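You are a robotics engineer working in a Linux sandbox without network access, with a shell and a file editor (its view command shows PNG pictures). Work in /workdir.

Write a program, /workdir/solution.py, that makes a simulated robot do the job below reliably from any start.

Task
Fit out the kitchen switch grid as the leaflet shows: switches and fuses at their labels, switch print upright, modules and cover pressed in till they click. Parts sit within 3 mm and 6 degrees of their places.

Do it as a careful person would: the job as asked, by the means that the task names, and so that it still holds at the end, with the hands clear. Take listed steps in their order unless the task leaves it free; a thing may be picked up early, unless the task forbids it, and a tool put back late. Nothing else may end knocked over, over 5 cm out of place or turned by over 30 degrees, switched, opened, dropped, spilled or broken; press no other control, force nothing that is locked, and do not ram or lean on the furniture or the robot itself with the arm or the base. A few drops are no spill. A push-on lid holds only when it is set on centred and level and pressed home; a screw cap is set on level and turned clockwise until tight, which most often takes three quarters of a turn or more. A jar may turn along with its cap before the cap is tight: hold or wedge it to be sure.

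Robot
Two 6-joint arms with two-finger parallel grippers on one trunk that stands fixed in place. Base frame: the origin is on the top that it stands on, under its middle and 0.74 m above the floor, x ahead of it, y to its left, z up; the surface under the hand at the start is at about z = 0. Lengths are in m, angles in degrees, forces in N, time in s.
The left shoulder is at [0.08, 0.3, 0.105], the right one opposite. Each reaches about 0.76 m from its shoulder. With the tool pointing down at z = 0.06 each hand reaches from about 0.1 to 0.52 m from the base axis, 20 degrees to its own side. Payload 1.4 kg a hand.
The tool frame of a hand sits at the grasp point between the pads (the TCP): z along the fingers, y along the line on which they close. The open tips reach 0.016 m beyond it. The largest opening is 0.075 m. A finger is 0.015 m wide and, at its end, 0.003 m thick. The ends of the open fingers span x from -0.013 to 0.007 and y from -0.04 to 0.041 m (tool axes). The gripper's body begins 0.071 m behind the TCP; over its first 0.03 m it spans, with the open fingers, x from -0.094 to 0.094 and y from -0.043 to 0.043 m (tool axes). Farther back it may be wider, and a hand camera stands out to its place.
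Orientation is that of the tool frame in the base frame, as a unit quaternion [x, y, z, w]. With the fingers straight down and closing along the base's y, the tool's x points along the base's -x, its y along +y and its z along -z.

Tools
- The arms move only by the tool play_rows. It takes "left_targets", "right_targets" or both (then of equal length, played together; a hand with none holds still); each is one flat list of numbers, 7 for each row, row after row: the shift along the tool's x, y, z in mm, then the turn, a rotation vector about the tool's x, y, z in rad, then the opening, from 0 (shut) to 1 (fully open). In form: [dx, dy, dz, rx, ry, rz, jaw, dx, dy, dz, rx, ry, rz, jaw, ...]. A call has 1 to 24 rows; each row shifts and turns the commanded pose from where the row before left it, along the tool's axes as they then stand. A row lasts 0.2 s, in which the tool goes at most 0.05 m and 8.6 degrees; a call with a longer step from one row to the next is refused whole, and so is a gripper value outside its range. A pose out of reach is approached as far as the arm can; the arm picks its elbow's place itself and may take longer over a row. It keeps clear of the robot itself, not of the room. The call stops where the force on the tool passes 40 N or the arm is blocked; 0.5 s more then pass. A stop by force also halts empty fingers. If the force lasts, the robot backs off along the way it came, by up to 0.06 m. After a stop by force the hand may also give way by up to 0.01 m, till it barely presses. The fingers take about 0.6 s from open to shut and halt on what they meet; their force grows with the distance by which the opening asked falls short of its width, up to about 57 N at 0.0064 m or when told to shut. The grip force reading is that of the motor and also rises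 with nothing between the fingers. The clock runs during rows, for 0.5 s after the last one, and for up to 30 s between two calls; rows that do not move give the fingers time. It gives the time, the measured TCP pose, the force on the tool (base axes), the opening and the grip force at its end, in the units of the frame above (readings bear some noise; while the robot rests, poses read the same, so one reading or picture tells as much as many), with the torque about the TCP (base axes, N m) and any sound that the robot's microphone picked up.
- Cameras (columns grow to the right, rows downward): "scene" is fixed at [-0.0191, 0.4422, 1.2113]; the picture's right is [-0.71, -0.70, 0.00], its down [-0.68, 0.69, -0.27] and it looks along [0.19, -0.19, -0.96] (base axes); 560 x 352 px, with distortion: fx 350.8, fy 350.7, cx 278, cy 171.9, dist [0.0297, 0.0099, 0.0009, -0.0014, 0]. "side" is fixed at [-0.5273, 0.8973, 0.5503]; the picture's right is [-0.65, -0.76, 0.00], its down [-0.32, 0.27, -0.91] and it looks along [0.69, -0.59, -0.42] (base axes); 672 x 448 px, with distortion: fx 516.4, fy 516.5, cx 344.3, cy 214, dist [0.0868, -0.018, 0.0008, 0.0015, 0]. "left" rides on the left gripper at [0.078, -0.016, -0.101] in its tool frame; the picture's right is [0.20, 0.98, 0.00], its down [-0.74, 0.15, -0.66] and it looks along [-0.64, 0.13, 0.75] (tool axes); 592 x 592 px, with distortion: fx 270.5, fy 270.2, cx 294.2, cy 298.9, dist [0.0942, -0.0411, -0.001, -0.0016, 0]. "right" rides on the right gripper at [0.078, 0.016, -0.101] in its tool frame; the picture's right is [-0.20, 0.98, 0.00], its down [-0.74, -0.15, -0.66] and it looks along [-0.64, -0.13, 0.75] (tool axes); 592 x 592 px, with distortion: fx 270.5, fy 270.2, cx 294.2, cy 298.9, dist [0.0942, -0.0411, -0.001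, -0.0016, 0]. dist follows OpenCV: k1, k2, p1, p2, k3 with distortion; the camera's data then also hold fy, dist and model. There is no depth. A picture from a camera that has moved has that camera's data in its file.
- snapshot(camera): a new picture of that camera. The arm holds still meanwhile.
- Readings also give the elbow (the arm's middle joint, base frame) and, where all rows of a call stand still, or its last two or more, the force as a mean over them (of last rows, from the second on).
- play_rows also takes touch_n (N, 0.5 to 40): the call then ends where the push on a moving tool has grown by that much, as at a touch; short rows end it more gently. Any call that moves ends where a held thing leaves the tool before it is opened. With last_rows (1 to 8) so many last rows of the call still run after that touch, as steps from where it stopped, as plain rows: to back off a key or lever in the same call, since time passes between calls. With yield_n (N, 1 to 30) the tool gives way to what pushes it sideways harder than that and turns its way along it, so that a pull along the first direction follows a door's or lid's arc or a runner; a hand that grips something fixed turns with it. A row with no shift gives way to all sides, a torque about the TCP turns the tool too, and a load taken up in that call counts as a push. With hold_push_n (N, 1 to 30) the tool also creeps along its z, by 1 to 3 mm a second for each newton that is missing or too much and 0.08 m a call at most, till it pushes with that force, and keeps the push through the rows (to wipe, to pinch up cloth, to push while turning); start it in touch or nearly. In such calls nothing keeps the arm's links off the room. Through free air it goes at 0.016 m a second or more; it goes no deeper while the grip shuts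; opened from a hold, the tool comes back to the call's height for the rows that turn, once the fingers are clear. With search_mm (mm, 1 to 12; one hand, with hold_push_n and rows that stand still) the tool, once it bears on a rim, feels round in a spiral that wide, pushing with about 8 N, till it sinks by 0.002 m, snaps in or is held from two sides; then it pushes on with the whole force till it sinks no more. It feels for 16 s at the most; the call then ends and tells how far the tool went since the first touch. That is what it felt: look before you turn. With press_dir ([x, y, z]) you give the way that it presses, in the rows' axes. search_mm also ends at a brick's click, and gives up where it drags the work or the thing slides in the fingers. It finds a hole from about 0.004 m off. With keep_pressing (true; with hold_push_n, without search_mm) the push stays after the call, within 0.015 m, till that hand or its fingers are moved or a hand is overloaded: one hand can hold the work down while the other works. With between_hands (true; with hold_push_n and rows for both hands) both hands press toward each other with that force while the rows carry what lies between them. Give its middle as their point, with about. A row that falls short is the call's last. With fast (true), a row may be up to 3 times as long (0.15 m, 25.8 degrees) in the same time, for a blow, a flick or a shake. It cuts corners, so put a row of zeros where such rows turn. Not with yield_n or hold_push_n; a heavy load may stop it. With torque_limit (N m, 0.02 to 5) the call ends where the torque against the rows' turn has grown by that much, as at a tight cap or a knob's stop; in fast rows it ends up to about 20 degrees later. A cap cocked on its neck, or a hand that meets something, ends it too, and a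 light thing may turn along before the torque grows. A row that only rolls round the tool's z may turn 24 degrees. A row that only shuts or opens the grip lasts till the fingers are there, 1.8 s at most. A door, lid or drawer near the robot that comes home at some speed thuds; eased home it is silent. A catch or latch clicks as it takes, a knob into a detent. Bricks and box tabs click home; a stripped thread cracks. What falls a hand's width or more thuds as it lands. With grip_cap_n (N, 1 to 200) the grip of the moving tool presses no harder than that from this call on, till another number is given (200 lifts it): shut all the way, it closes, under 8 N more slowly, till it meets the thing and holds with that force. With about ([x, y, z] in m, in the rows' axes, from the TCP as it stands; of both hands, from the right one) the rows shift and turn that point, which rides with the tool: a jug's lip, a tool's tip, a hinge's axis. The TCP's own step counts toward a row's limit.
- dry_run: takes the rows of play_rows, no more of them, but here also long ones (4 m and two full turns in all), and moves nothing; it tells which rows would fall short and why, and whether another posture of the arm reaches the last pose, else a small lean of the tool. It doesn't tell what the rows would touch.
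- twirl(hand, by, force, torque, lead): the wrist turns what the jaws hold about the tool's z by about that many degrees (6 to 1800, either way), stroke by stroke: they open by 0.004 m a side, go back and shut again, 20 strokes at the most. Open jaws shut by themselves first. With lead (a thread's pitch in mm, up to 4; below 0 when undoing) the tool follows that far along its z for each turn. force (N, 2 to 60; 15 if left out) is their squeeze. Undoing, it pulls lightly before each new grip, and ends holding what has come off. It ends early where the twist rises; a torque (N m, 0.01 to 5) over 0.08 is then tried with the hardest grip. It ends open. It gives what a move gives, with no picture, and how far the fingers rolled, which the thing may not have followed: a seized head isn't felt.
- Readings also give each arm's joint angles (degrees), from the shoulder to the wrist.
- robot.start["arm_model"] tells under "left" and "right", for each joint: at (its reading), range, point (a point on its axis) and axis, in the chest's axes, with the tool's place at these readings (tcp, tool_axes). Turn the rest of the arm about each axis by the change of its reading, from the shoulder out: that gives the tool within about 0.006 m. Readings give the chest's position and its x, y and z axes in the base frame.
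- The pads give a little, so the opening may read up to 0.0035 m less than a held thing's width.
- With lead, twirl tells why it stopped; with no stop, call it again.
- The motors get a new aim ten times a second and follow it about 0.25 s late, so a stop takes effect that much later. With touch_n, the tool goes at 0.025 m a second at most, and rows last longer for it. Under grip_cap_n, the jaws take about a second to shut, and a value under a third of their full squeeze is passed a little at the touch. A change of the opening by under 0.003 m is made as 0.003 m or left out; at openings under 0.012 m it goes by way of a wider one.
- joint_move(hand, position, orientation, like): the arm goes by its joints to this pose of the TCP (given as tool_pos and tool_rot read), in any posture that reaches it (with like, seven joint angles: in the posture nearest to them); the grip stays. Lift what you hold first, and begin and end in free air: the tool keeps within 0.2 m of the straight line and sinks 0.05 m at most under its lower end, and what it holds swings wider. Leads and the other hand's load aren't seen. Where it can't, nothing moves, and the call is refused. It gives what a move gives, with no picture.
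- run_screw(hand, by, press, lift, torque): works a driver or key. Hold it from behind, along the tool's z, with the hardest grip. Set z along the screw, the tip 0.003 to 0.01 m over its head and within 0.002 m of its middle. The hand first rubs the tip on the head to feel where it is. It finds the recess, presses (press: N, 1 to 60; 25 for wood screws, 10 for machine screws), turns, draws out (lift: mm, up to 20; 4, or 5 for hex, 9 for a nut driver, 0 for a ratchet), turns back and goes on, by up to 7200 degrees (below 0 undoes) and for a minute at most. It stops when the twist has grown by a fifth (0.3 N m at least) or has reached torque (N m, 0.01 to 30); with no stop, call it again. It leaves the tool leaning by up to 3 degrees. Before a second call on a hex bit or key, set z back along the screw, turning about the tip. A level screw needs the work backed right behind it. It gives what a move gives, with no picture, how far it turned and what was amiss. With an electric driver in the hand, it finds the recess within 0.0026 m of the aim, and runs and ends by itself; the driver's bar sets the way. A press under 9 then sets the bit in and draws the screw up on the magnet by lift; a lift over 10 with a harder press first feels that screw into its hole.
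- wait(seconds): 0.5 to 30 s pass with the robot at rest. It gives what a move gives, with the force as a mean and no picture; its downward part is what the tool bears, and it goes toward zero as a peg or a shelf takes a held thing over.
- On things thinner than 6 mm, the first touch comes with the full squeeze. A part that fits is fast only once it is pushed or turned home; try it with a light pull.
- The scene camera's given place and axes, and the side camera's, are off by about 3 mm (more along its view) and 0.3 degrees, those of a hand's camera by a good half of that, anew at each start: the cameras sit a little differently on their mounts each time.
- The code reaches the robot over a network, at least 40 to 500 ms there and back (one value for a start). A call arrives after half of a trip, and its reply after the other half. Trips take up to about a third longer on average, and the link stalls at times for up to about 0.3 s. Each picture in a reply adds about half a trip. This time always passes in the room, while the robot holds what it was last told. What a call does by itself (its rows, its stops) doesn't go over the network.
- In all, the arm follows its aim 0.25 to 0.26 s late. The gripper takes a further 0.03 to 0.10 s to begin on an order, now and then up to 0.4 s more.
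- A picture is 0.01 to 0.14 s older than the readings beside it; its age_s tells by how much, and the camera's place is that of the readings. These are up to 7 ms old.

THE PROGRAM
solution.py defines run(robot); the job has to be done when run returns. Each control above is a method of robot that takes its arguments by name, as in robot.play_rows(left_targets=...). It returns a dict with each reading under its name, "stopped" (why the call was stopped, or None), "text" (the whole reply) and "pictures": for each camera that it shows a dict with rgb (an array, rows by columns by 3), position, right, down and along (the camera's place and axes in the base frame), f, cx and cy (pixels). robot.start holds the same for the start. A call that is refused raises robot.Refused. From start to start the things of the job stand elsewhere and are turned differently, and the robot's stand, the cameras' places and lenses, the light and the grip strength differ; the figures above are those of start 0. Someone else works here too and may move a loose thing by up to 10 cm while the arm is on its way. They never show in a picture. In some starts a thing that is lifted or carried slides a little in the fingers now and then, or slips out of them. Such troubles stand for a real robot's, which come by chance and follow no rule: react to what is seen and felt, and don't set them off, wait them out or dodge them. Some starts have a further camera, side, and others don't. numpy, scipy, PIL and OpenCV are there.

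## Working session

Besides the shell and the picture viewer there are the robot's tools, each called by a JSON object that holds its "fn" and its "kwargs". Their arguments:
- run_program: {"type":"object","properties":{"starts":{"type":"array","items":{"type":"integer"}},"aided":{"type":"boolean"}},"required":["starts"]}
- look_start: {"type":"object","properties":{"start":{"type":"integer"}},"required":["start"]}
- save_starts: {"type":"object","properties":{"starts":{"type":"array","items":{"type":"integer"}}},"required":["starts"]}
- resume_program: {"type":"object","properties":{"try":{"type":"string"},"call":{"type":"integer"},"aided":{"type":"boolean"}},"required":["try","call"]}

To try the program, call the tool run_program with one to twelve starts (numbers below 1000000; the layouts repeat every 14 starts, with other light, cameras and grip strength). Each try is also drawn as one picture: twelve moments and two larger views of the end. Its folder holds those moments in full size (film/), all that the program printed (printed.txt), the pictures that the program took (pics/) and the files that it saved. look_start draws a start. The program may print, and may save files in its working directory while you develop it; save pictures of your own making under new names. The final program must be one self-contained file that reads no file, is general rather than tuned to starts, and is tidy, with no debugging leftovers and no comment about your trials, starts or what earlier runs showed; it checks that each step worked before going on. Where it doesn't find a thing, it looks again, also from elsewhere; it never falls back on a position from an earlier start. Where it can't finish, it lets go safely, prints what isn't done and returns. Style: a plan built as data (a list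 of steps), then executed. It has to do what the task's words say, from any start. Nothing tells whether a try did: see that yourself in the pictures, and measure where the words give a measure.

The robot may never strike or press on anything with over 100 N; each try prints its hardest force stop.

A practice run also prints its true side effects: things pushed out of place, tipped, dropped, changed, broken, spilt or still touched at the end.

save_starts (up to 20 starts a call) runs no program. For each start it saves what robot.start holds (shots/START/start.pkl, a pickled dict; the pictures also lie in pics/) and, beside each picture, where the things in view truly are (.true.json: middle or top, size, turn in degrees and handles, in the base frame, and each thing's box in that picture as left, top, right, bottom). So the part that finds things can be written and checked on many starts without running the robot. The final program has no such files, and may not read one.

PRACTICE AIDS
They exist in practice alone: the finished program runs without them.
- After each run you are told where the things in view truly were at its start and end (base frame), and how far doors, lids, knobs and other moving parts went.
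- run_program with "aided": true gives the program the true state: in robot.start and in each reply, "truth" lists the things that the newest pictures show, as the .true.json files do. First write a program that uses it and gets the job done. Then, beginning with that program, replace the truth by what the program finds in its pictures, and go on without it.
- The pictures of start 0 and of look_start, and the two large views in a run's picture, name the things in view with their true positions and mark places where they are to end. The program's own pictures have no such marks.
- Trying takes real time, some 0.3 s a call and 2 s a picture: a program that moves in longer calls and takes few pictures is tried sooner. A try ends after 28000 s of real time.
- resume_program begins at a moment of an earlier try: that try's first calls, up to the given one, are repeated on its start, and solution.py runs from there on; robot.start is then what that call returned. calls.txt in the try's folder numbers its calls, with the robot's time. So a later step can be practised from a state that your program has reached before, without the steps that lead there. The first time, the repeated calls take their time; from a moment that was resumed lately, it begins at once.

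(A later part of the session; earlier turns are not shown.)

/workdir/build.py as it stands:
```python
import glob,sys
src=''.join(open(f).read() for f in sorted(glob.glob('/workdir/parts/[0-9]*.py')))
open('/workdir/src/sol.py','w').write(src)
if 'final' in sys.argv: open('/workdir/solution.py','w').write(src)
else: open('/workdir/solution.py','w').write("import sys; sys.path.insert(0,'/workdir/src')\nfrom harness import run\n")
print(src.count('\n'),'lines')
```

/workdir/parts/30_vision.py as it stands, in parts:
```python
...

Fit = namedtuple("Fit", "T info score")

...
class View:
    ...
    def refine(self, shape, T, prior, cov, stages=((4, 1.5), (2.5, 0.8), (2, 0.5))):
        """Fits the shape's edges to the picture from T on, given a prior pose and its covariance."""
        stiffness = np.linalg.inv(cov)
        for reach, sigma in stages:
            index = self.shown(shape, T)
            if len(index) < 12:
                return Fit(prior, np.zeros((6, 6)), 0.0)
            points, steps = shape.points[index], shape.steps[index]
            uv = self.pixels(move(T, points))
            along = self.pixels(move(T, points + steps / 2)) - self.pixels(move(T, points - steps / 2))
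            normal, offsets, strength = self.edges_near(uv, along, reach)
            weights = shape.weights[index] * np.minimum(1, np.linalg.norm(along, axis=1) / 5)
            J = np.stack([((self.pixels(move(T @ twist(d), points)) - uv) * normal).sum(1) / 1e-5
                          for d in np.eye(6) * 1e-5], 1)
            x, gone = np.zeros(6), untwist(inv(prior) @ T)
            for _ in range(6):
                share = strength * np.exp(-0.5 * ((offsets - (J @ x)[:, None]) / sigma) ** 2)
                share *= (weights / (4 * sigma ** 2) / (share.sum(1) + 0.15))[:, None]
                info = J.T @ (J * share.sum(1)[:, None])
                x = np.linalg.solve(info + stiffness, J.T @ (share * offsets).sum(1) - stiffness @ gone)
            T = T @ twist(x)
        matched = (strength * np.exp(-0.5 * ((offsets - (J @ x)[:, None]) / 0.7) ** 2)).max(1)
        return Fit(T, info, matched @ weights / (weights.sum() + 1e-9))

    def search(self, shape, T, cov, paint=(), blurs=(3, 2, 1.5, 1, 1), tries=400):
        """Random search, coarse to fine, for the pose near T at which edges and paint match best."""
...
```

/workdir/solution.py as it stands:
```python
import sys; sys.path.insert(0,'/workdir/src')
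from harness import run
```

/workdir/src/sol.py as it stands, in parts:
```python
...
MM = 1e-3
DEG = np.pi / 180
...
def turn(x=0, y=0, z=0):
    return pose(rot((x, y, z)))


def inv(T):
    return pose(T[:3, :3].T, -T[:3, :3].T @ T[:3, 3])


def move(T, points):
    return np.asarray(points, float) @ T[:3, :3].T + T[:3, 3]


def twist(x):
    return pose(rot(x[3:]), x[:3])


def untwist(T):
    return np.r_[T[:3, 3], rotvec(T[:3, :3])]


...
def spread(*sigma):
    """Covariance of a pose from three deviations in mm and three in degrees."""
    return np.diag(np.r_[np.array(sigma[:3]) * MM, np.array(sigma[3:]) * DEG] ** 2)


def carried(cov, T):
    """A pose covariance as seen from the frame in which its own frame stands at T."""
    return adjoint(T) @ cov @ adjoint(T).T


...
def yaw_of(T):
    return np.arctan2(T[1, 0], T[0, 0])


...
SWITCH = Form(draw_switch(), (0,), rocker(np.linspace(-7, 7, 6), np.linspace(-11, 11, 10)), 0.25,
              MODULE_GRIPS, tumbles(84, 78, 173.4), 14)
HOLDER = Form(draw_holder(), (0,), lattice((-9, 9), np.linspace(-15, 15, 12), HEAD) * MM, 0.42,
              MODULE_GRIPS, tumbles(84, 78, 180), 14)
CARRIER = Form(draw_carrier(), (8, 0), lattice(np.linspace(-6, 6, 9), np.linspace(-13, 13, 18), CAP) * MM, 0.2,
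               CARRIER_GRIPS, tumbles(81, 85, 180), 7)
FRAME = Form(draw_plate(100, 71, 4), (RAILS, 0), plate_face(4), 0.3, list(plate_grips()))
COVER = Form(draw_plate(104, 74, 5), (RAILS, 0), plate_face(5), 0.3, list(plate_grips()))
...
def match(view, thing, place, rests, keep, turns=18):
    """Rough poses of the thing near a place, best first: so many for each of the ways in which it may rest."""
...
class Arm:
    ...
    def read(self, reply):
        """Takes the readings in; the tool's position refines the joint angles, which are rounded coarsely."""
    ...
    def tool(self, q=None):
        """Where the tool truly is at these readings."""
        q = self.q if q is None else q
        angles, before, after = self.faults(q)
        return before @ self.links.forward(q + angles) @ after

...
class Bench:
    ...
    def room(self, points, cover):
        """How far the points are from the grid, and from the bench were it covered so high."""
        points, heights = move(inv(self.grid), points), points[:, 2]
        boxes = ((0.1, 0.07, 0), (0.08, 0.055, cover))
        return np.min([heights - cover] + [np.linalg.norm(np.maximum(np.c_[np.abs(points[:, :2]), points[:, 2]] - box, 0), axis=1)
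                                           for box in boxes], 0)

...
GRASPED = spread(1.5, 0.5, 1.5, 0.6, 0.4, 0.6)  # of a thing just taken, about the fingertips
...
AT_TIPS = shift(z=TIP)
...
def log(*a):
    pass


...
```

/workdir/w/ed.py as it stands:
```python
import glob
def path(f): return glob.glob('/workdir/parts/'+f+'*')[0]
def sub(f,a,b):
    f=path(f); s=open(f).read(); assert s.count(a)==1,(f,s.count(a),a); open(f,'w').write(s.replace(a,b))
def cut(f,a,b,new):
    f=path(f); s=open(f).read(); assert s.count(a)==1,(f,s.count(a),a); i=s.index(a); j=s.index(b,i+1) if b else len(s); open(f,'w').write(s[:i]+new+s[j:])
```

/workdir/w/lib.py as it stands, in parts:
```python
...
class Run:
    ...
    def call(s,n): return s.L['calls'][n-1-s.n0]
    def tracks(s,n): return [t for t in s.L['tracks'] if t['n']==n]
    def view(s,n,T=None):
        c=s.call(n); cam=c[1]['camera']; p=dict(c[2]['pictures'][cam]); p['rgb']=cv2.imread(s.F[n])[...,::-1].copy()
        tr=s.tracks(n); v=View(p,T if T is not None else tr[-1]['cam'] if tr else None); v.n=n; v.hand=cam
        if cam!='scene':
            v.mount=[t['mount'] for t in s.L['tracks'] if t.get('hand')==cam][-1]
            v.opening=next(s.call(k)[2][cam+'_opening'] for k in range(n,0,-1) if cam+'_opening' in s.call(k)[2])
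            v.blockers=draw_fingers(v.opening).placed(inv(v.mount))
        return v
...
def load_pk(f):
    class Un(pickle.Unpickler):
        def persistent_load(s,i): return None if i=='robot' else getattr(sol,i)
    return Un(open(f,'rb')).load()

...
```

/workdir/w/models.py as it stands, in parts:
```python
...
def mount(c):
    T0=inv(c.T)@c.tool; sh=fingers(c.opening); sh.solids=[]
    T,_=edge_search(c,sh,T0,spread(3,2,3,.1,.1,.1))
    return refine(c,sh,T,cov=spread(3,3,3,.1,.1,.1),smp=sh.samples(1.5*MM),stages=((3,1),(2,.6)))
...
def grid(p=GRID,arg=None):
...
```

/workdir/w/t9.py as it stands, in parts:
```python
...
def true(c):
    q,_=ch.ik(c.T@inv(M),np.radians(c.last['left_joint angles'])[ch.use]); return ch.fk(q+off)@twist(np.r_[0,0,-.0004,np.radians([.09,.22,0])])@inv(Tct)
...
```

```bash
cd /workdir/w && cat > t65.py <<'EOF'
from lib import *
R=Run(23,20)
job=load_pk('/workdir/runs/023_start20/ck08_789.pkl')[0]
print('grid',job.grid[:3,3],yaw_of(job.grid)/DEG)
P=np.array([(0,0,16),(-28.6,0,-11.3),(-52.5,0,-40),(-67.5,0,-58),(-78,0,-62),(-94,0,-71),(-94,43,-71),(-94,-43,-71),(-78,88,-62),(-78,-88,-62),(-94,0,-101),(-86,0,-150)])*MM
for n,h in ((180,0),(359,0),(360,0),(366,0),(785,1),(793,1),(795,1)):
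    arm=job.arms[h]; r=R.call(n)[2]; arm.read(r); T=arm.tool()
    print(n,'F',arm.force,'M',r[arm.hand+'_wrist_torque'],'z',T[:3,2]); W=move(T,P)
    for p,w in zip(P,W): print('    ',p/MM,(w/MM).round(),'room',(job.room(w[None],.022)/MM).round(),(move(inv(job.grid),w)/MM).round())
for n in range(356,368):
    c=R.call(n); r=c[2]; h='left'
    if c[0]=='play_rows': print(n,np.array(r[h+'_tool_pos'])*1000,'F',np.array(r[h+'_contact_force']),'M',np.array(r[h+'_wrist_torque']),r[h+'_opening'])
EOF
python t65.py; cd ..; python w/ov.py 23:20 173,184,357,368,784,792 3 1.0 0,0,592,592 raw
```

```text
grid [ 0.27 -0.2   0.05] -89.80832731689028
180 F [-0.5  0.5  8.1] M [-0.52, -0.15, -0.06] z [-0.19  0.21 -0.96]
     [ 0.  0. 16.] [245. 194.  10.] room [-12.] [-391.  -21.  -35.]
     [-28.6   0.  -11.3] [268. 168.  28.] room [6.] [-364.    2.  -17.]
     [-52.5   0.  -40. ] [289. 145.  49.] room [27.] [-341.   23.    4.]
     [-67.5   0.  -58. ] [302. 130.  62.] room [40.] [-327.   36.   17.]
     [-78.   0. -62.] [310. 122.  63.] room [41.] [-319.   44.   18.]
     [-94.   0. -71.] [322. 109.  67.] room [45.] [-305.   56.   22.]
     [-94.  43. -71.] [354. 138.  67.] room [45.] [-334.   87.   22.]
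     [-94. -43. -71.] [290.  80.  67.] room [45.] [-277.   24.   22.]
     [-78.  88. -62.] [375. 182.  63.] room [41.] [-378.  109.   18.]
     [-78. -88. -62.] [245.  63.  62.] room [40.] [-260.  -22.   18.]
     [ -94.    0. -101.] [328. 103.  96.] room [74.] [-299.   61.   51.]
     [ -86.    0. -150.] [332.  98. 145.] room [123.] [-294.   65.  100.]
359 F [-1.  -0.7  6.7] M [0.1, 0.07, 0.02] z [ 0.31  0.31 -0.9 ]
     [ 0.  0. 16.] [276.  38.  23.] room [1.] [-234.    9.  -22.]
     [-28.6   0.  -11.3] [249.  11.  35.] room [13.] [-208.  -18.  -10.]
     [-52.5   0.  -40. ] [225. -13.  50.] room [28.] [-184.  -42.    5.]
     [-67.5   0.  -58. ] [210. -28.  60.] room [38.] [-169.  -57.   15.]
     [-78.   0. -62.] [202. -36.  59.] room [37.] [-161.  -65.   14.]
     [-94.   0. -71.] [188. -49.  60.] room [38.] [-148.  -78.   15.]
     [-94.  43. -71.] [219. -79.  59.] room [23.] [-118.  -48.   14.]
     [-94. -43. -71.] [158. -18.  60.] room [38.] [-179. -109.   15.]
     [-78.  88. -62.] [263. -98.  58.] room [13.] [-98.  -4.  13.]
     [-78. -88. -62.] [140.  27.  59.] room [37.] [-224. -127.   14.]
     [ -94.    0. -101.] [179. -58.  87.] room [60.] [-139.  -88.   42.]
     [ -86.    0. -150.] [169. -68. 134.] room [93.] [-129.  -98.   89.]
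360 F [-0.8 -1.5  8.4] M [0.17, 0.09, 0.03] z [ 0.31  0.31 -0.9 ]
     [ 0.  0. 16.] [276.  38.  22.] room [0.] [-234.    9.  -23.]
     [-28.6   0.  -11.3] [249.  11.  34.] room [12.] [-208.  -18.  -11.]
     [-52.5   0.  -40. ] [225. -13.  49.] room [27.] [-184.  -42.    4.]
     [-67.5   0.  -58. ] [210. -28.  59.] room [37.] [-169.  -57.   14.]
     [-78.   0. -62.] [202. -36.  58.] room [36.] [-161.  -65.   13.]
     [-94.   0. -71.] [188. -48.  59.] room [37.] [-149.  -78.   14.]
     [-94.  43. -71.] [219. -79.  59.] room [22.] [-118.  -48.   14.]
     [-94. -43. -71.] [158. -18.  59.] room [37.] [-179. -109.   14.]
     [-78.  88. -62.] [263. -98.  58.] room [12.] [-98.  -4.  12.]
     [-78. -88. -62.] [140.  27.  58.] room [36.] [-224. -127.   14.]
     [ -94.    0. -101.] [179. -58.  86.] room [59.] [-139.  -88.   41.]
     [ -86.    0. -150.] [169. -68. 133.] room [93.] [-129.  -98.   88.]
366 F [-1.1  1.6  8.3] M [0.17, 0.01, -0.01] z [ 0.33  0.33 -0.89]
     [ 0.  0. 16.] [278.  41.  22.] room [-0.] [-238.   11.  -23.]
     [-28.6   0.  -11.3] [250.  15.  33.] room [11.] [-212.  -16.  -12.]
     [-52.5   0.  -40. ] [226.  -9.  47.] room [25.] [-188.  -41.    2.]
     [-67.5   0.  -58. ] [210. -24.  56.] room [34.] [-172.  -57.   11.]
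     [-78.   0. -62.] [202. -32.  55.] room [33.] [-165.  -65.   10.]
     [-94.   0. -71.] [189. -45.  56.] room [34.] [-152.  -78.   11.]
     [-94.  43. -71.] [219. -76.  55.] room [23.] [-121.  -48.   10.]
     [-94. -43. -71.] [159. -14.  56.] room [34.] [-183. -108.   11.]
     [-78.  88. -62.] [264. -95.  54.] room [9.] [-101.   -3.    9.]
     [-78. -88. -62.] [141.  31.  56.] room [34.] [-228. -126.   11.]
     [ -94.    0. -101.] [179. -55.  82.] room [59.] [-142.  -88.   37.]
     [ -86.    0. -150.] [168. -66. 129.] room [91.] [-131.  -98.   84.]
785 F [ 0.4 -0.6  1.1] M [0.11, 0.03, -0.01] z [ 0.   -0.58 -0.81]
     [ 0.  0. 16.] [ 319. -410.   43.] room [21.] [213.  51.  -3.]
     [-28.6   0.  -11.3] [ 319. -371.   48.] room [26.] [174.  51.   2.]
     [-52.5   0.  -40. ] [ 319. -335.   58.] room [36.] [138.  51.  12.]
     [-67.5   0.  -58. ] [ 319. -312.   64.] room [24.] [116.  51.  18.]
     [-78.   0. -62.] [ 319. -301.   61.] room [16.] [105.  51.  15.]
     [-94.   0. -71.] [ 319. -283.   59.] room [6.] [86. 51. 13.]
     [-94.  43. -71.] [ 276. -283.   59.] room [6.] [86.  8. 13.]
     [-94. -43. -71.] [ 362. -283.   59.] room [27.] [86. 94. 13.]
     [-78.  88. -62.] [ 231. -301.   61.] room [16.] [105. -37.  15.]
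     [-78. -88. -62.] [ 407. -301.   61.] room [39.] [105. 139.  15.]
     [ -94.    0. -101.] [ 319. -266.   83.] room [16.] [69. 51. 38.]
     [ -86.    0. -150.] [ 319. -244.  128.] room [60.] [47. 51. 82.]
793 F [ 0.7 -0.2  2.5] M [0.26, 0.06, -0.06] z [-0.   -0.55 -0.83]
     [ 0.  0. 16.] [ 320. -411.   38.] room [16.] [214.  52.  -9.]
     [-28.6   0.  -11.3] [ 320. -372.   45.] room [23.] [175.  52.  -2.]
     [-52.5   0.  -40. ] [ 320. -336.   55.] room [33.] [139.  52.   9.]
     [-67.5   0.  -58. ] [ 320. -313.   62.] room [23.] [117.  52.  16.]
     [-78.   0. -62.] [ 320. -302.   59.] room [15.] [106.  52.  13.]
     [-94.   0. -71.] [ 320. -284.   58.] room [8.] [88. 52. 12.]
     [-94.  43. -71.] [ 277. -284.   58.] room [8.] [88.  9. 12.]
     [-94. -43. -71.] [ 363. -284.   58.] room [28.] [88. 95. 12.]
     [-78.  88. -62.] [ 232. -303.   60.] room [15.] [106. -36.  14.]
     [-78. -88. -62.] [ 408. -302.   59.] room [37.] [106. 140.  13.]
     [ -94.    0. -101.] [ 320. -267.   83.] room [15.] [71. 53. 37.]
     [ -86.    0. -150.] [ 320. -247.  128.] room [60.] [51. 53. 82.]
795 F [ 1.1 -2.5  9.8] M [1.17, 0.27, 0.03] z [ 0.01 -0.57 -0.82]
     [ 0.  0. 16.] [ 323. -413.   34.] room [12.] [216.  55. -12.]
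     [-28.6   0.  -11.3] [ 322. -374.   41.] room [19.] [177.  54.  -5.]
     [-52.5   0.  -40. ] [ 322. -338.   51.] room [29.] [141.  54.   5.]
     [-67.5   0.  -58. ] [ 321. -315.   57.] room [22.] [119.  53.  11.]
     [-78.   0. -62.] [ 321. -304.   55.] room [12.] [108.  53.   9.]
     [-94.   0. -71.] [ 321. -286.   53.] room [7.] [90. 53.  7.]
     [-94.  43. -71.] [ 278. -287.   53.] room [7.] [90. 10.  7.]
     [-94. -43. -71.] [ 364. -285.   53.] room [27.] [89. 96.  7.]
     [-78.  88. -62.] [ 233. -306.   54.] room [12.] [109. -35.   9.]
     [-78. -88. -62.] [ 409. -303.   55.] room [33.] [107. 141.   8.]
     [ -94.    0. -101.] [ 321. -269.   78.] room [10.] [73. 53. 32.]
     [ -86.    0. -150.] [ 320. -248.  123.] room [55.] [52. 53. 77.]
356 [267.8  28.2  58.5] F [ 0.  -0.6  0.8] M [0.03 0.   0.03] 0.0418
358 [270.1  30.9  52.8] F [-0.1 -0.6  3. ] M [-0.04  0.    0.03] 0.0418
359 [272.2  33.9  38.3] F [-1.  -0.7  6.7] M [0.1  0.07 0.02] 0.0418
360 [272.2  34.1  37.8] F [-0.8 -1.5  8.4] M [0.17 0.09 0.03] 0.0418
361 [272.   34.7  37.7] F [-2.1 -0.4 10.1] M [0.21 0.11 0.04] 0.0418
362 [272.   35.   37.6] F [-0.9 -4.8 12.3] M [0.25 0.11 0.08] 0.0418
363 [272.3  35.6  37.6] F [-0.8 -0.9  9.5] M [0.18 0.13 0.03] 0.0418
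364 [273.   37.4  37.3] F [-0.8 -2.   9.1] M [0.21 0.03 0.02] 0.0418
365 [273.1  37.5  37.3] F [-0.7  0.   9.7] M [0.2  0.07 0.02] 0.0418
366 [273.7  37.4  37.3] F [-1.1  1.6  8.3] M [ 0.17  0.01 -0.01] 0.0418
367 [273.1  38.1  36.8] F [-1.2 -1.1  8.9] M [ 0.1   0.02 -0.02] 0.0325
```

View /workdir/w/a.png

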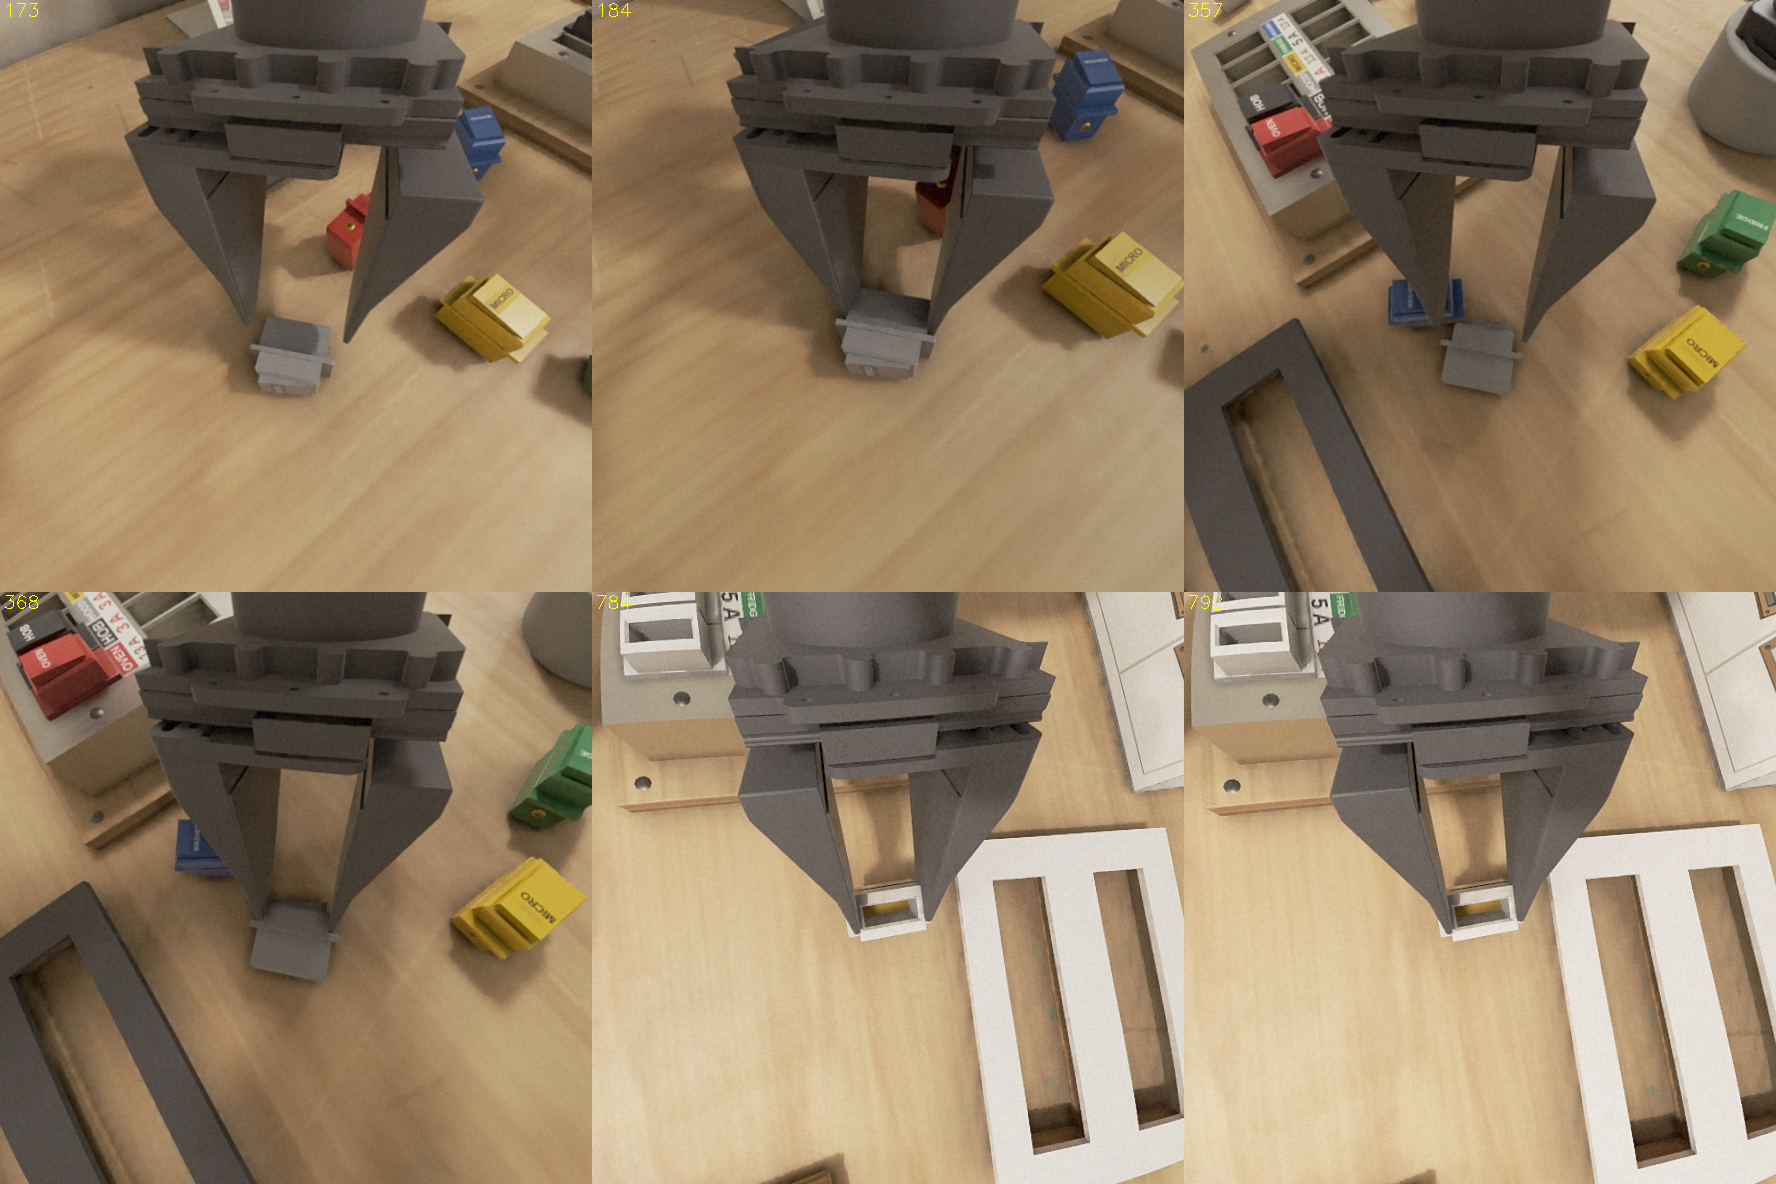

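```bash
cd /workdir && grep -E "gauge|opening" runs/023_start20/log.txt | cut -c1-150; sed -n '622,640p' runs/023_start20/log.txt | cut -c1-160; python w/ov.py 23:20 873,931,1013 3 4 230,200,380,350
```

```text
[25] opening 0.0332 [1.1 1.3 1.2] [ 0.75 -0.    0.21 -0.    0.22 -0.  ]
[26] gauge 0.56 [-0.7  -0.13 -0.77 -0.27 -0.6   0.1 ] 0.0332
[44] opening 0.0329 [-0.7 -0.5  1.8] [ 0.21 -0.    1.22 -0.   -0.06  0.  ]
[45] gauge 0.55 [-0.92 -0.07 -0.19 -0.15 -0.53  0.14] 0.0329
[81] opening 0.0332 [-0.1 -1.  -0.2] [-1.15 -0.   -0.71 -0.    0.06 -0.  ]
[82] gauge 0.48 [-0.27 -0.06 -0.22 -0.21 -0.14  0.05] 0.0332
[183] opening 0.0372 [ 0.2 -1.1  9. ] [-3.81  0.    1.41 -0.   -0.83 -0.  ]
[184] gauge 0.5 [-1.49  0.13  1.08 -0.43  0.27  0.22] 0.0372
[233] opening 0.0415 [0.9 0.6 2.9] [-1.27  0.    0.85 -0.   -0.43  0.  ]
[252] opening 0.0226 [-0.6 -0.5  2.4] [-0.46 -0.    1.05 -0.    0.29  0.  ]
[253] gauge 0.49 [-0.8  -0.16 -0.16 -0.08  0.14  0.13] 0.0226
[272] opening 0.0325 [-0.9 -0.8  3.3] [ 0.29  0.    1.75  0.    0.09 -0.  ]
[273] gauge 0.49 [-0.95 -0.01 -0.45  0.15 -0.2  -0.25] 0.0325
[367] opening 0.0325 [-1.2 -1.1  8.9] [-14.2    0.     5.15  -0.    -3.64  -0.  ]
[368] gauge 0.39 [ 5.63  0.06  4.26 -0.23 -0.13  0.28] 0.0325
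[392] opening 0.0332 [0.3 0.1 2. ] [-0.58  0.   -0.95  0.   -0.18 -0.  ]
[393] gauge 0.58 [-0.22 -0.14 -0.35  0.19 -0.5  -0.15] 0.0332
[427] opening 0.0329 [0.2 0.5 1.7] [ 0.17  0.    0.54 -0.   -0.02 -0.  ]
[428] gauge 0.56 [-1.1  -0.22 -0.37  0.07 -0.5  -0.05] 0.0329
[466] opening 0.0329 [ 0.6 -1.1  1.7] [-0.75 -0.    0.34  0.   -0.03  0.  ]
[467] gauge 0.56 [-0.81 -0.07  0.16  0.1  -0.5  -0.01] 0.0329
[488] opening 0.0329 [-1.2 -0.7 -0.7] [-0.03  0.   -0.73  0.   -0.08 -0.  ]
[489] gauge 0.58 [-0.91 -0.11 -0.09  0.   -0.44  0.04] 0.0329
[518] opening 0.0332 [0.  0.9 0.8] [ 0.4  -0.   -0.   -0.   -0.09  0.  ]
[519] gauge 0.58 [-0.01 -0.09 -0.11 -0.18 -0.39 -0.13] 0.0332
[572] opening 0.0229 [-0.1  0.   2.8] [-0.15  0.   -0.17  0.   -0.5  -0.  ]
[573] gauge 0.65 [ 0.72  0.02 -1.26 -0.21  0.1   0.87] 0.0229
[595] opening 0.0332 [-0.2  0.8  1.7] [ 0.1   0.   -0.29 -0.   -0.   -0.  ]
[596] gauge 0.57 [-0.59 -0.01 -0.01  0.09 -0.46 -0.09] 0.0332
[627] opening 0.0329 [0.  0.5 2.8] [-0.29 -0.    1.58  0.    0.08  0.  ]
[628] gauge 0.63 [ 0.16 -0.02  0.55  0.01 -0.5  -0.02] 0.0329
[650] opening 0.0329 [-0.5 -0.5  2.8] [ 0.47 -0.    0.4   0.    0.2   0.  ]
[651] gauge 0.63 [-0.02 -0.02  0.03  0.15 -0.45 -0.01] 0.0329
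[687] opening 0.0329 [-0.8 -0.4  2.6] [ 0.02 -0.   -0.04 -0.   -0.13  0.  ]
[688] gauge 0.65 [ 0.29 -0.02  0.73  0.07 -0.37 -0.02] 0.0329
[721] opening 0.0332 [ 1.1 -0.8  4.2] [-0.61 -0.   -0.38 -0.    0.16 -0.  ]
[722] gauge 0.64 [ 0.32 -0.03  0.15 -0.03 -0.33 -0.03] 0.0332
[753] opening 0.0329 [-0.5 -0.1  3.5] [-0.49  0.    1.79  0.    0.02  0.  ]
[754] gauge 0.66 [ 0.18 -0.02  0.09  0.11 -0.41 -0.05] 0.0329
[779] opening 0.0332 [-0.3 -0.3  0.6] [ 0.92  0.    1.46  0.   -0.18 -0.  ]
[780] gauge 0.66 [-0.46  0.06 -0.05 -0.08  0.18 -0.04] 0.0332
[789] gauge 0.61 [ 0.19 -0.02 -0.21 -0.01  2.76 -0.06] 0.0332
[811] opening 0.0329 [-1.2  0.4  1.6] [-0.62  0.   -0.23  0.   -0.01  0.  ]
[812] gauge 0.66 [ 0.23 -0.04 -0.27  0.19 -0.42  0.04] 0.0329
[853] opening 0.0301 [-1.  -0.3  1.7] [-0.09  0.   -1.41  0.   -0.04 -0.  ]
[854] gauge 0.45 [-0.11 -0.14  0.05  0.09 -0.24 -0.04] 0.0301
[872] opening 0.031 [-0.7  0.7  0.7] [-0.19  0.   -0.08 -0.    0.29 -0.  ]
[873] gauge 0.55 [ -1.18   0.1    1.68  -0.07 -30.6    0.4 ] 0.031
[931] gauge 0.53 [-4.93  0.01 -3.86 -0.29 -3.54  0.47] 0.0304
[1013] gauge 0.61 [-0.84  0.01  0.9  -0.05 -0.3   0.09] 0.0304
[1035] opening 0.0298 [-0.1  0.   0.5] [ 0.71 -0.    1.52  0.    0.24  0.  ]
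[1036] gauge 0.49 [ 1.09  0.06 -0.06  0.2   0.11 -0.05] 0.0298
[1065] opening 0.0298 [ 0.8 -1.3  2.9] [-0.01  0.    0.8   0.    0.06 -0.  ]
[1066] gauge 0.57 [-0.39 -0.   -1.02  0.05  0.2  -0.06] 0.0298
[1088] opening 0.0298 [0.5 0.3 2. ] [ 0.16 -0.    2.01 -0.    0.14  0.  ]
[1089] gauge 0.67 [-0.06  0.08  0.28  0.06 -0.35  0.07] 0.0298
[1115] opening 0.0298 [-0.7  2.   2.1] [-0.2   0.    1.81 -0.    0.09 -0.  ]
[1116] gauge 0.47 [-0.66  0.3  -0.27 -0.1  -0.17 -0.25] 0.0298
[1143] opening 0.0298 [0.5 0.9 1.9] [-0.24 -0.    2.27 -0.   -0.02 -0.  ]
[1144] gauge 0.44 [-0.19  0.3   0.28 -0.18 -0.15 -0.07] 0.0298
[1183] opening 0.0298 [ 0.6 -2.   3.6] [ 0.01  0.    0.87  0.   -0.12  0.  ]
[1184] gauge 0.55 [-0.09  0.06 -0.43  0.01 -0.24  0.07] 0.0298
[1230] opening 0.0298 [ 0.7 -1.6 -0.1] [-0.   -0.   -0.09 -0.   -0.04  0.  ]
[1231] gauge 0.58 [ 0.08 -0.06  0.77  0.06  0.02  0.02] 0.0298
[1255] opening 0.0301 [0.1 0.9 2.6] [-0.94  0.   -1.06 -0.   -0.02  0.  ]
[1256] gauge 0.73 [ 0.55 -0.09  0.1   0.02 -0.    0.1 ] 0.0301
[1286] opening 0.0298 [ 1.4 -0.5  2. ] [-0.61  0.    0.07  0.   -0.16 -0.  ]
[1287] gauge 0.63 [-0.95 -0.12  0.04  0.11 -0.11  0.09] 0.0298
[1315] opening 0.0298 [-0.4 -0.8  1.5] [-0.77 -0.    2.08  0.   -0.01  0.  ]
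[1316] gauge 0.58 [ 0.26  0.02 -0.76 -0.05  0.14  0.34] 0.0298
[1337] opening 0.0301 [ 1.9 -1.7  1.5] [ 0.17 -0.   -0.25 -0.   -0.02  0.  ]
[1338] gauge 0.64 [-0.09 -0.11 -0.61  0.08 -0.24  0.04] 0.0301
[1364] opening 0.0313 [3.3 2.1 1.3] [-0.6  -0.   -0.97  0.   -0.42 -0.  ]
[1365] gauge 0.62 [-0.33  0.04 -1.03  0.42 -0.07 -0.06] 0.0313
[1384] opening 0.0313 [-1.6 -2.4  0.3] [-0.41 -0.    1.28 -0.   -0.16  0.  ]
[1385] gauge 0.62 [0.69 0.06 0.64 0.01 0.09 0.29] 0.0313
[1458] opening 0.0313 [ 1.9 -1.1 -0.1] [-0.26 -0.    0.97 -0.    0.02  0.  ]
[1459] gauge 0.77 [ 0.52  0.05  0.22  0.03 -0.02  0.07] 0.0313
[866]   askew 0.6259 [-3.12  1.75 -1.71  3.28  6.16 -1.59]
[866]   second 866 0.6259 6.715 [-3.12  1.75 -1.71  3.28  6.16 -1.59]
[866] 3 A fuse carrier [ 0.25 -0.63  0.01] -175.6887 ('right', np.float64(0.3758946929415493), 0) [-0.11  0.05  0.99]
[868]   measure part 868 0.54 [-2.03  0.16  0.72  0.33  1.8  -1.21] ('at', array([ 256.17, -633.57,    6.63]), np.float64(-176.8))
[868] pick 0.0025 2.1381
[872] opening 0.031 [-0.7  0.7  0.7] [-0.19  0.   -0.08 -0.    0.29 -0.  ]
[873] gauge 0.55 [ -1.18   0.1    1.68  -0.07 -30.6    0.4 ] 0.031
[877] drift 0.0
[877]   measure grid 877 0.56 [-0.8  -0.54 -0.17 -0.18 -0.01  0.28] 
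[877] miss [-0.11 -0.12 19.21 -0.93  0.04  0.15]
[881] drift 0.0
[881]   measure grid 881 0.56 [ 0.8   0.67 -0.24  0.12 -0.09 -0.08] 
[881] miss [ 0.13  0.82  0.79  0.   -0.18  0.17]
[886] drift 0.2
[886]   measure grid 886 0.55 [-0.85 -0.56 -0.06 -0.08  0.08  0.23] 
[886] miss [-1.23 -0.58 -0.14 -0.36  0.16 -0.1 ]
[890] drift 0.0
[890]   measure grid 890 0.55 [ 0.33  0.24 -0.04  0.04 -0.08 -0.1 ] 
[890] miss [ 0.32  0.99 -0.19  0.1  -0.29  0.72]
```

View /workdir/w/a.png

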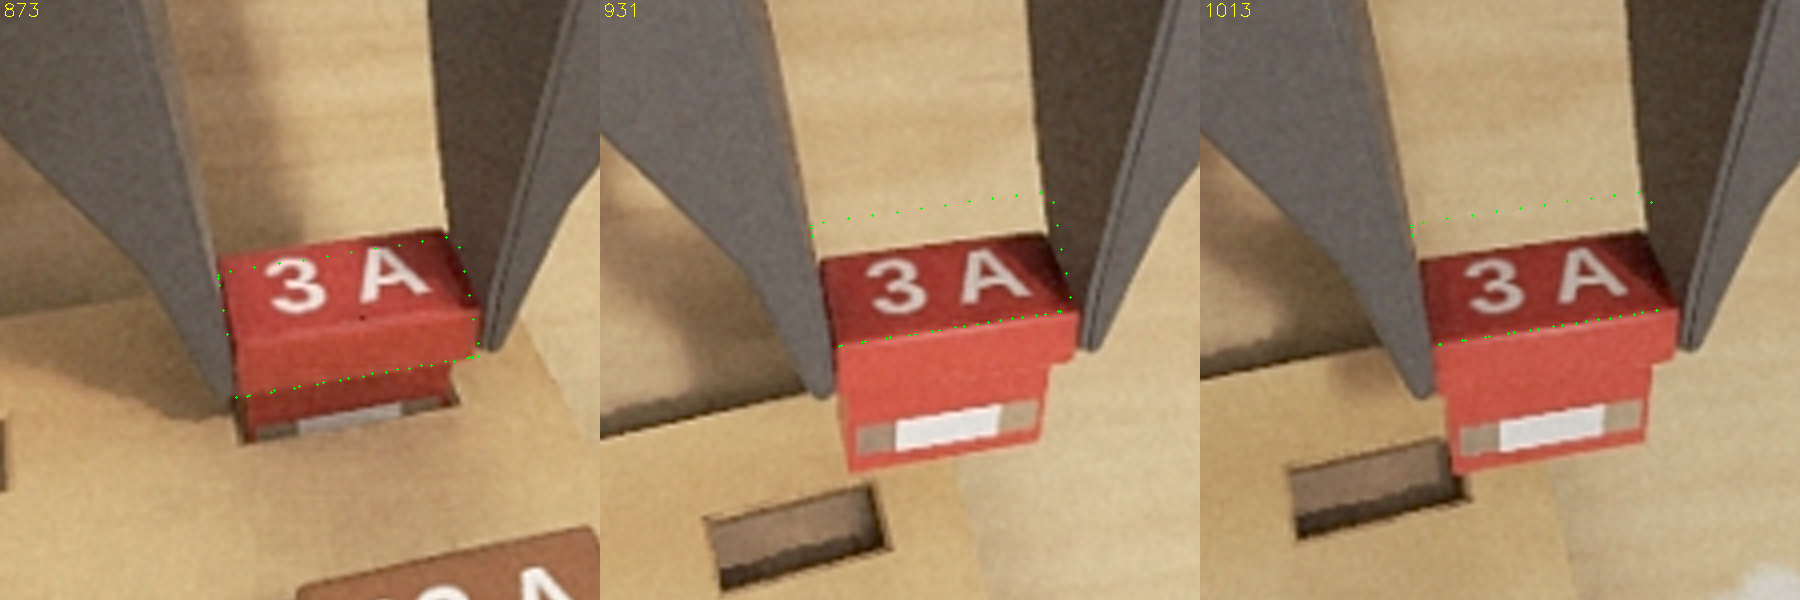

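```bash
cd /workdir/w && grep -h "drift" ../runs/02[0-3]*/log.txt | awk '$3>0.9' | head -20; cat > e2.py <<'EOF'
from ed import *
sub('30','Fit = namedtuple("Fit", "T info score")','''# score: the share of the edges that match; evidence: their amount, less a little for those that do not.
Fit = namedtuple("Fit", "T info score evidence")''')
sub('30','return Fit(prior, np.zeros((6, 6)), 0.0)','return Fit(prior, np.zeros((6, 6)), 0.0, 0.0)')
sub('30','return Fit(T, info, matched @ weights / (weights.sum() + 1e-9))','return Fit(T, info, matched @ weights / (weights.sum() + 1e-9), (matched - 0.15) @ weights)')
EOF
python e2.py; cd ..; python build.py; cd w; cat > t66.py <<'EOF'
from lib import *
import re,time
SH={len(f.shape.points):(n,f) for n,f in (('switch',SWITCH),('holder',HOLDER),('carrier',CARRIER),('frame',FRAME),('cover',COVER))}
def gauges(runs):
    for r,st in runs:
        R=Run(r,st)
        for line in open(R.dir+'/log.txt'):
            m=re.match(r'\[(\d+)\] gauge',line)
            if not m or (r,st,int(m[1])) in((23,20,873),(23,20,931),(23,20,1013)): continue
            n=int(m[1]); t=R.tracks(n)[-1]
            if t['npts'] not in SH: continue
            # a later view with the same load, lifted
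            n2=next((k for k in range(n+1,n+8) if R.call(k)[0]=='snapshot' and R.call(k)[1]['camera']!='scene'),None)
            if n2 is None: continue
            v=R.view(n2)
            if abs(v.opening-R.view(n).opening)>0.002: continue
            yield r,st,v,SH[t['npts']],t['T']
def regauge(v,shape,T,turns,doubt,key):
    held=v.mount@T; d=carried(doubt,inv(held)@AT_TIPS); fits=[]
    for a in turns:
        S=inv(v.mount)@AT_TIPS@turn(y=a*DEG)@inv(AT_TIPS)@held
        fits.append(v.refine(shape,v.search(shape,S,d,tries=150),S,d))
    return max(fits,key=key)
if __name__=='__main__':
  rng=np.random.default_rng(0); part=int(sys.argv[1])
  for r,st,v,(name,form),T in gauges([[(23,20),(22,26)],[(22,20),(23,26)]][part]):
    out=[]; t0=time.time(); true=v.refine(form.shape,T,T,carried(GRASPED,inv(v.mount@T)@AT_TIPS))
    for k in range(3):
        x=rng.uniform(-1,1,6)*np.array((6,0,6,0,25 if name not in('frame','cover') else 12,0))*U
        S=inv(v.mount)@AT_TIPS@twist(x)@inv(AT_TIPS)@v.mount@T
        f=regauge(v,form.shape,S,range(-30,31,6),spread(4,.5,4,.7,3,.7),lambda f:f.evidence)
        e=untwist(inv(T)@f.T)/U; out.append(f'{np.abs(e[:2]).max():.1f}/{abs(e[2]):.1f}mm {np.abs(e[3:]).max():.1f}d ev {f.evidence:.0f} s {f.score:.2f}')
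    print(r,st,v.n,name,f'true ev {true.evidence:.0f} s {true.score:.2f} |',' | '.join(out),f'{(time.time()-t0)/3:.1f}s',flush=True)
EOF
export OMP_NUM_THREADS=1; python t66.py 0 > o0.txt 2>&1 & python t66.py 1 > o1.txt 2>&1; wait; cat o0.txt o1.txt
```

```text
1989 lines
23 20 48 switch true ev 49 s 0.52 | 0.0/0.4mm 0.5d ev 49 s 0.52 | 0.1/0.2mm 0.5d ev 49 s 0.52 | 0.1/0.1mm 0.4d ev 49 s 0.52 0.3s
23 20 188 switch true ev 33 s 0.43 | 1.5/1.3mm 5.2d ev 37 s 0.45 | 1.8/1.2mm 5.1d ev 36 s 0.45 | 1.5/1.4mm 5.2d ev 36 s 0.45 0.3s
23 20 257 switch true ev 28 s 0.49 | 1.3/5.4mm 12.2d ev 25 s 0.42 | 1.0/5.4mm 12.2d ev 25 s 0.42 | 0.5/1.9mm 4.8d ev 30 s 0.48 0.2s
23 20 277 switch true ev 49 s 0.53 | 0.9/0.1mm 1.5d ev 51 s 0.54 | 0.8/0.1mm 1.4d ev 51 s 0.54 | 0.8/0.1mm 1.4d ev 51 s 0.54 0.3s
23 20 372 switch true ev 21 s 0.37 | 4.9/4.8mm 13.2d ev 23 s 0.36 | 14.1/2.1mm 15.9d ev 26 s 0.38 | 0.6/0.8mm 3.9d ev 22 s 0.38 0.2s
23 20 398 switch true ev 63 s 0.64 | 0.1/0.4mm 0.6d ev 64 s 0.64 | 0.2/0.1mm 0.4d ev 64 s 0.64 | 0.1/0.3mm 0.5d ev 64 s 0.64 0.3s
23 20 431 switch true ev 55 s 0.57 | 0.2/0.7mm 0.6d ev 55 s 0.57 | 0.2/0.7mm 0.6d ev 55 s 0.57 | 0.2/0.7mm 0.5d ev 55 s 0.57 0.3s
23 20 492 switch true ev 51 s 0.54 | 0.2/0.4mm 0.2d ev 51 s 0.54 | 0.2/0.4mm 0.2d ev 51 s 0.54 | 0.2/0.3mm 0.2d ev 51 s 0.55 0.3s
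23 20 523 switch true ev 66 s 0.63 | 0.3/0.2mm 0.7d ev 66 s 0.63 | 0.3/0.1mm 0.7d ev 66 s 0.63 | 0.3/0.0mm 0.5d ev 66 s 0.63 0.3s
23 20 577 holder true ev 57 s 0.64 | 0.2/0.1mm 0.7d ev 57 s 0.65 | 0.0/0.2mm 0.2d ev 57 s 0.65 | 0.2/0.1mm 0.5d ev 57 s 0.65 0.2s
23 20 600 holder true ev 66 s 0.65 | 0.1/0.1mm 0.3d ev 66 s 0.65 | 0.2/0.0mm 0.4d ev 66 s 0.65 | 0.2/0.0mm 0.4d ev 67 s 0.65 0.2s
23 20 655 holder true ev 61 s 0.60 | 0.0/0.2mm 0.3d ev 62 s 0.61 | 0.1/0.2mm 0.5d ev 62 s 0.61 | 0.0/0.1mm 0.3d ev 62 s 0.61 0.2s
23 20 692 holder true ev 61 s 0.60 | 0.0/0.4mm 0.7d ev 62 s 0.61 | 0.0/0.4mm 0.6d ev 62 s 0.61 | 0.0/0.4mm 0.6d ev 62 s 0.61 0.2s
23 20 725 holder true ev 72 s 0.69 | 0.3/0.3mm 0.2d ev 72 s 0.69 | 0.3/0.4mm 0.2d ev 72 s 0.69 | 0.2/0.1mm 0.3d ev 72 s 0.69 0.2s
23 20 757 holder true ev 70 s 0.67 | 0.1/0.1mm 0.4d ev 70 s 0.67 | 0.1/0.0mm 0.4d ev 70 s 0.67 | 0.1/0.1mm 0.4d ev 70 s 0.67 0.2s
23 20 784 holder true ev 64 s 0.73 | 0.1/0.3mm 0.2d ev 64 s 0.73 | 0.1/0.0mm 0.2d ev 63 s 0.72 | 0.1/0.2mm 0.2d ev 64 s 0.73 0.2s
23 20 792 holder true ev 61 s 0.70 | 1.4/0.1mm 2.7d ev 65 s 0.73 | 1.4/0.2mm 2.6d ev 65 s 0.73 | 1.4/0.3mm 2.6d ev 65 s 0.73 0.2s
23 20 816 holder true ev 61 s 0.61 | 0.2/0.0mm 0.4d ev 61 s 0.61 | 0.1/0.0mm 0.4d ev 61 s 0.61 | 0.2/0.1mm 0.3d ev 61 s 0.61 0.2s
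23 20 1041 carrier true ev 39 s 0.67 | 0.4/0.3mm 0.4d ev 39 s 0.67 | 0.4/0.4mm 0.4d ev 39 s 0.67 | 0.4/0.3mm 0.5d ev 39 s 0.67 0.1s
23 20 1071 carrier true ev 22 s 0.61 | 0.2/0.0mm 0.7d ev 24 s 0.62 | 0.1/0.9mm 0.5d ev 23 s 0.61 | 0.0/0.9mm 0.6d ev 24 s 0.62 0.1s
23 20 1092 carrier true ev 35 s 0.64 | 0.2/0.4mm 0.9d ev 35 s 0.65 | 0.6/1.3mm 1.2d ev 35 s 0.65 | 0.6/1.2mm 1.2d ev 35 s 0.65 0.1s
23 20 1120 carrier true ev 40 s 0.73 | 0.8/0.5mm 0.3d ev 40 s 0.73 | 0.9/0.9mm 0.2d ev 41 s 0.73 | 1.0/0.8mm 0.4d ev 41 s 0.74 0.2s
23 20 1148 carrier true ev 34 s 0.64 | 0.4/0.9mm 0.7d ev 35 s 0.64 | 0.7/1.4mm 0.8d ev 35 s 0.65 | 0.9/1.8mm 1.0d ev 35 s 0.65 0.1s
23 20 1236 carrier true ev 47 s 0.67 | 0.2/0.4mm 2.0d ev 49 s 0.69 | 0.1/0.4mm 1.7d ev 49 s 0.69 | 0.1/0.4mm 2.7d ev 48 s 0.68 0.2s
23 20 1261 carrier true ev 38 s 0.70 | 0.4/1.1mm 1.5d ev 38 s 0.70 | 0.1/0.0mm 0.2d ev 38 s 0.70 | 0.4/1.0mm 1.6d ev 38 s 0.69 0.1s
23 20 1290 carrier true ev 42 s 0.61 | 1.6/1.1mm 9.2d ev 48 s 0.65 | 2.0/1.2mm 9.6d ev 47 s 0.64 | 1.4/1.0mm 9.1d ev 47 s 0.65 0.2s
23 20 1320 carrier true ev 46 s 0.66 | 0.6/0.1mm 1.3d ev 47 s 0.67 | 0.9/0.2mm 1.2d ev 47 s 0.67 | 0.7/0.1mm 0.9d ev 47 s 0.67 0.2s
23 20 1342 carrier true ev 41 s 0.74 | 0.2/0.2mm 0.1d ev 41 s 0.74 | 0.2/0.2mm 0.1d ev 41 s 0.74 | 0.1/0.3mm 0.1d ev 41 s 0.74 0.2s
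23 20 1388 frame true ev 175 s 0.67 | 0.0/0.0mm 0.0d ev 175 s 0.67 | 0.0/0.0mm 0.0d ev 175 s 0.67 | 0.0/0.0mm 0.0d ev 175 s 0.67 0.3s
23 20 1463 cover true ev 226 s 0.79 | 0.0/0.0mm 0.0d ev 226 s 0.79 | 0.0/0.0mm 0.0d ev 227 s 0.79 | 0.0/0.0mm 0.1d ev 227 s 0.79 0.3s
22 26 30 switch true ev 47 s 0.51 | 0.1/0.1mm 0.3d ev 47 s 0.51 | 0.1/0.1mm 0.2d ev 47 s 0.51 | 0.1/0.1mm 0.2d ev 47 s 0.51 0.3s
22 26 75 switch true ev 39 s 0.44 | 0.3/0.7mm 0.4d ev 39 s 0.44 | 0.2/0.7mm 0.6d ev 39 s 0.44 | 0.3/0.7mm 0.4d ev 39 s 0.44 0.3s
22 26 98 switch true ev 41 s 0.47 | 0.1/0.8mm 1.3d ev 43 s 0.48 | 0.3/0.7mm 1.4d ev 45 s 0.48 | 0.3/0.5mm 1.2d ev 43 s 0.48 0.3s
22 20 29 switch true ev 54 s 0.55 | 0.0/0.4mm 0.7d ev 55 s 0.55 | 0.1/0.3mm 0.7d ev 55 s 0.56 | 0.1/0.4mm 0.9d ev 55 s 0.56 0.3s
22 20 74 switch true ev 46 s 0.50 | 0.5/0.9mm 0.4d ev 46 s 0.50 | 0.7/0.7mm 0.8d ev 46 s 0.50 | 0.5/0.9mm 0.5d ev 46 s 0.50 0.3s
22 20 97 switch true ev 45 s 0.49 | 0.4/0.5mm 1.6d ev 49 s 0.52 | 0.3/0.6mm 1.4d ev 49 s 0.52 | 0.5/0.2mm 1.1d ev 49 s 0.51 0.3s
23 26 49 switch true ev 42 s 0.46 | 0.2/0.5mm 0.5d ev 42 s 0.47 | 0.3/0.6mm 0.4d ev 42 s 0.46 | 0.2/0.5mm 0.5d ev 42 s 0.46 0.3s
23 26 264 switch true ev 34 s 0.52 | 0.1/0.2mm 0.2d ev 34 s 0.53 | 0.1/0.2mm 0.2d ev 34 s 0.52 | 0.4/0.4mm 0.1d ev 34 s 0.52 0.2s
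23 26 656 switch true ev 23 s 0.41 | 0.2/0.1mm 0.2d ev 23 s 0.41 | 0.5/4.9mm 22.5d ev 22 s 0.43 | 0.1/0.0mm 0.2d ev 23 s 0.41 0.2s
23 26 679 switch true ev 5 s 0.22 | 6.3/15.0mm 23.2d ev 22 s 0.39 | 0.8/15.7mm 11.2d ev 27 s 0.46 | 2.6/12.9mm 20.7d ev 30 s 0.50 0.2s
```

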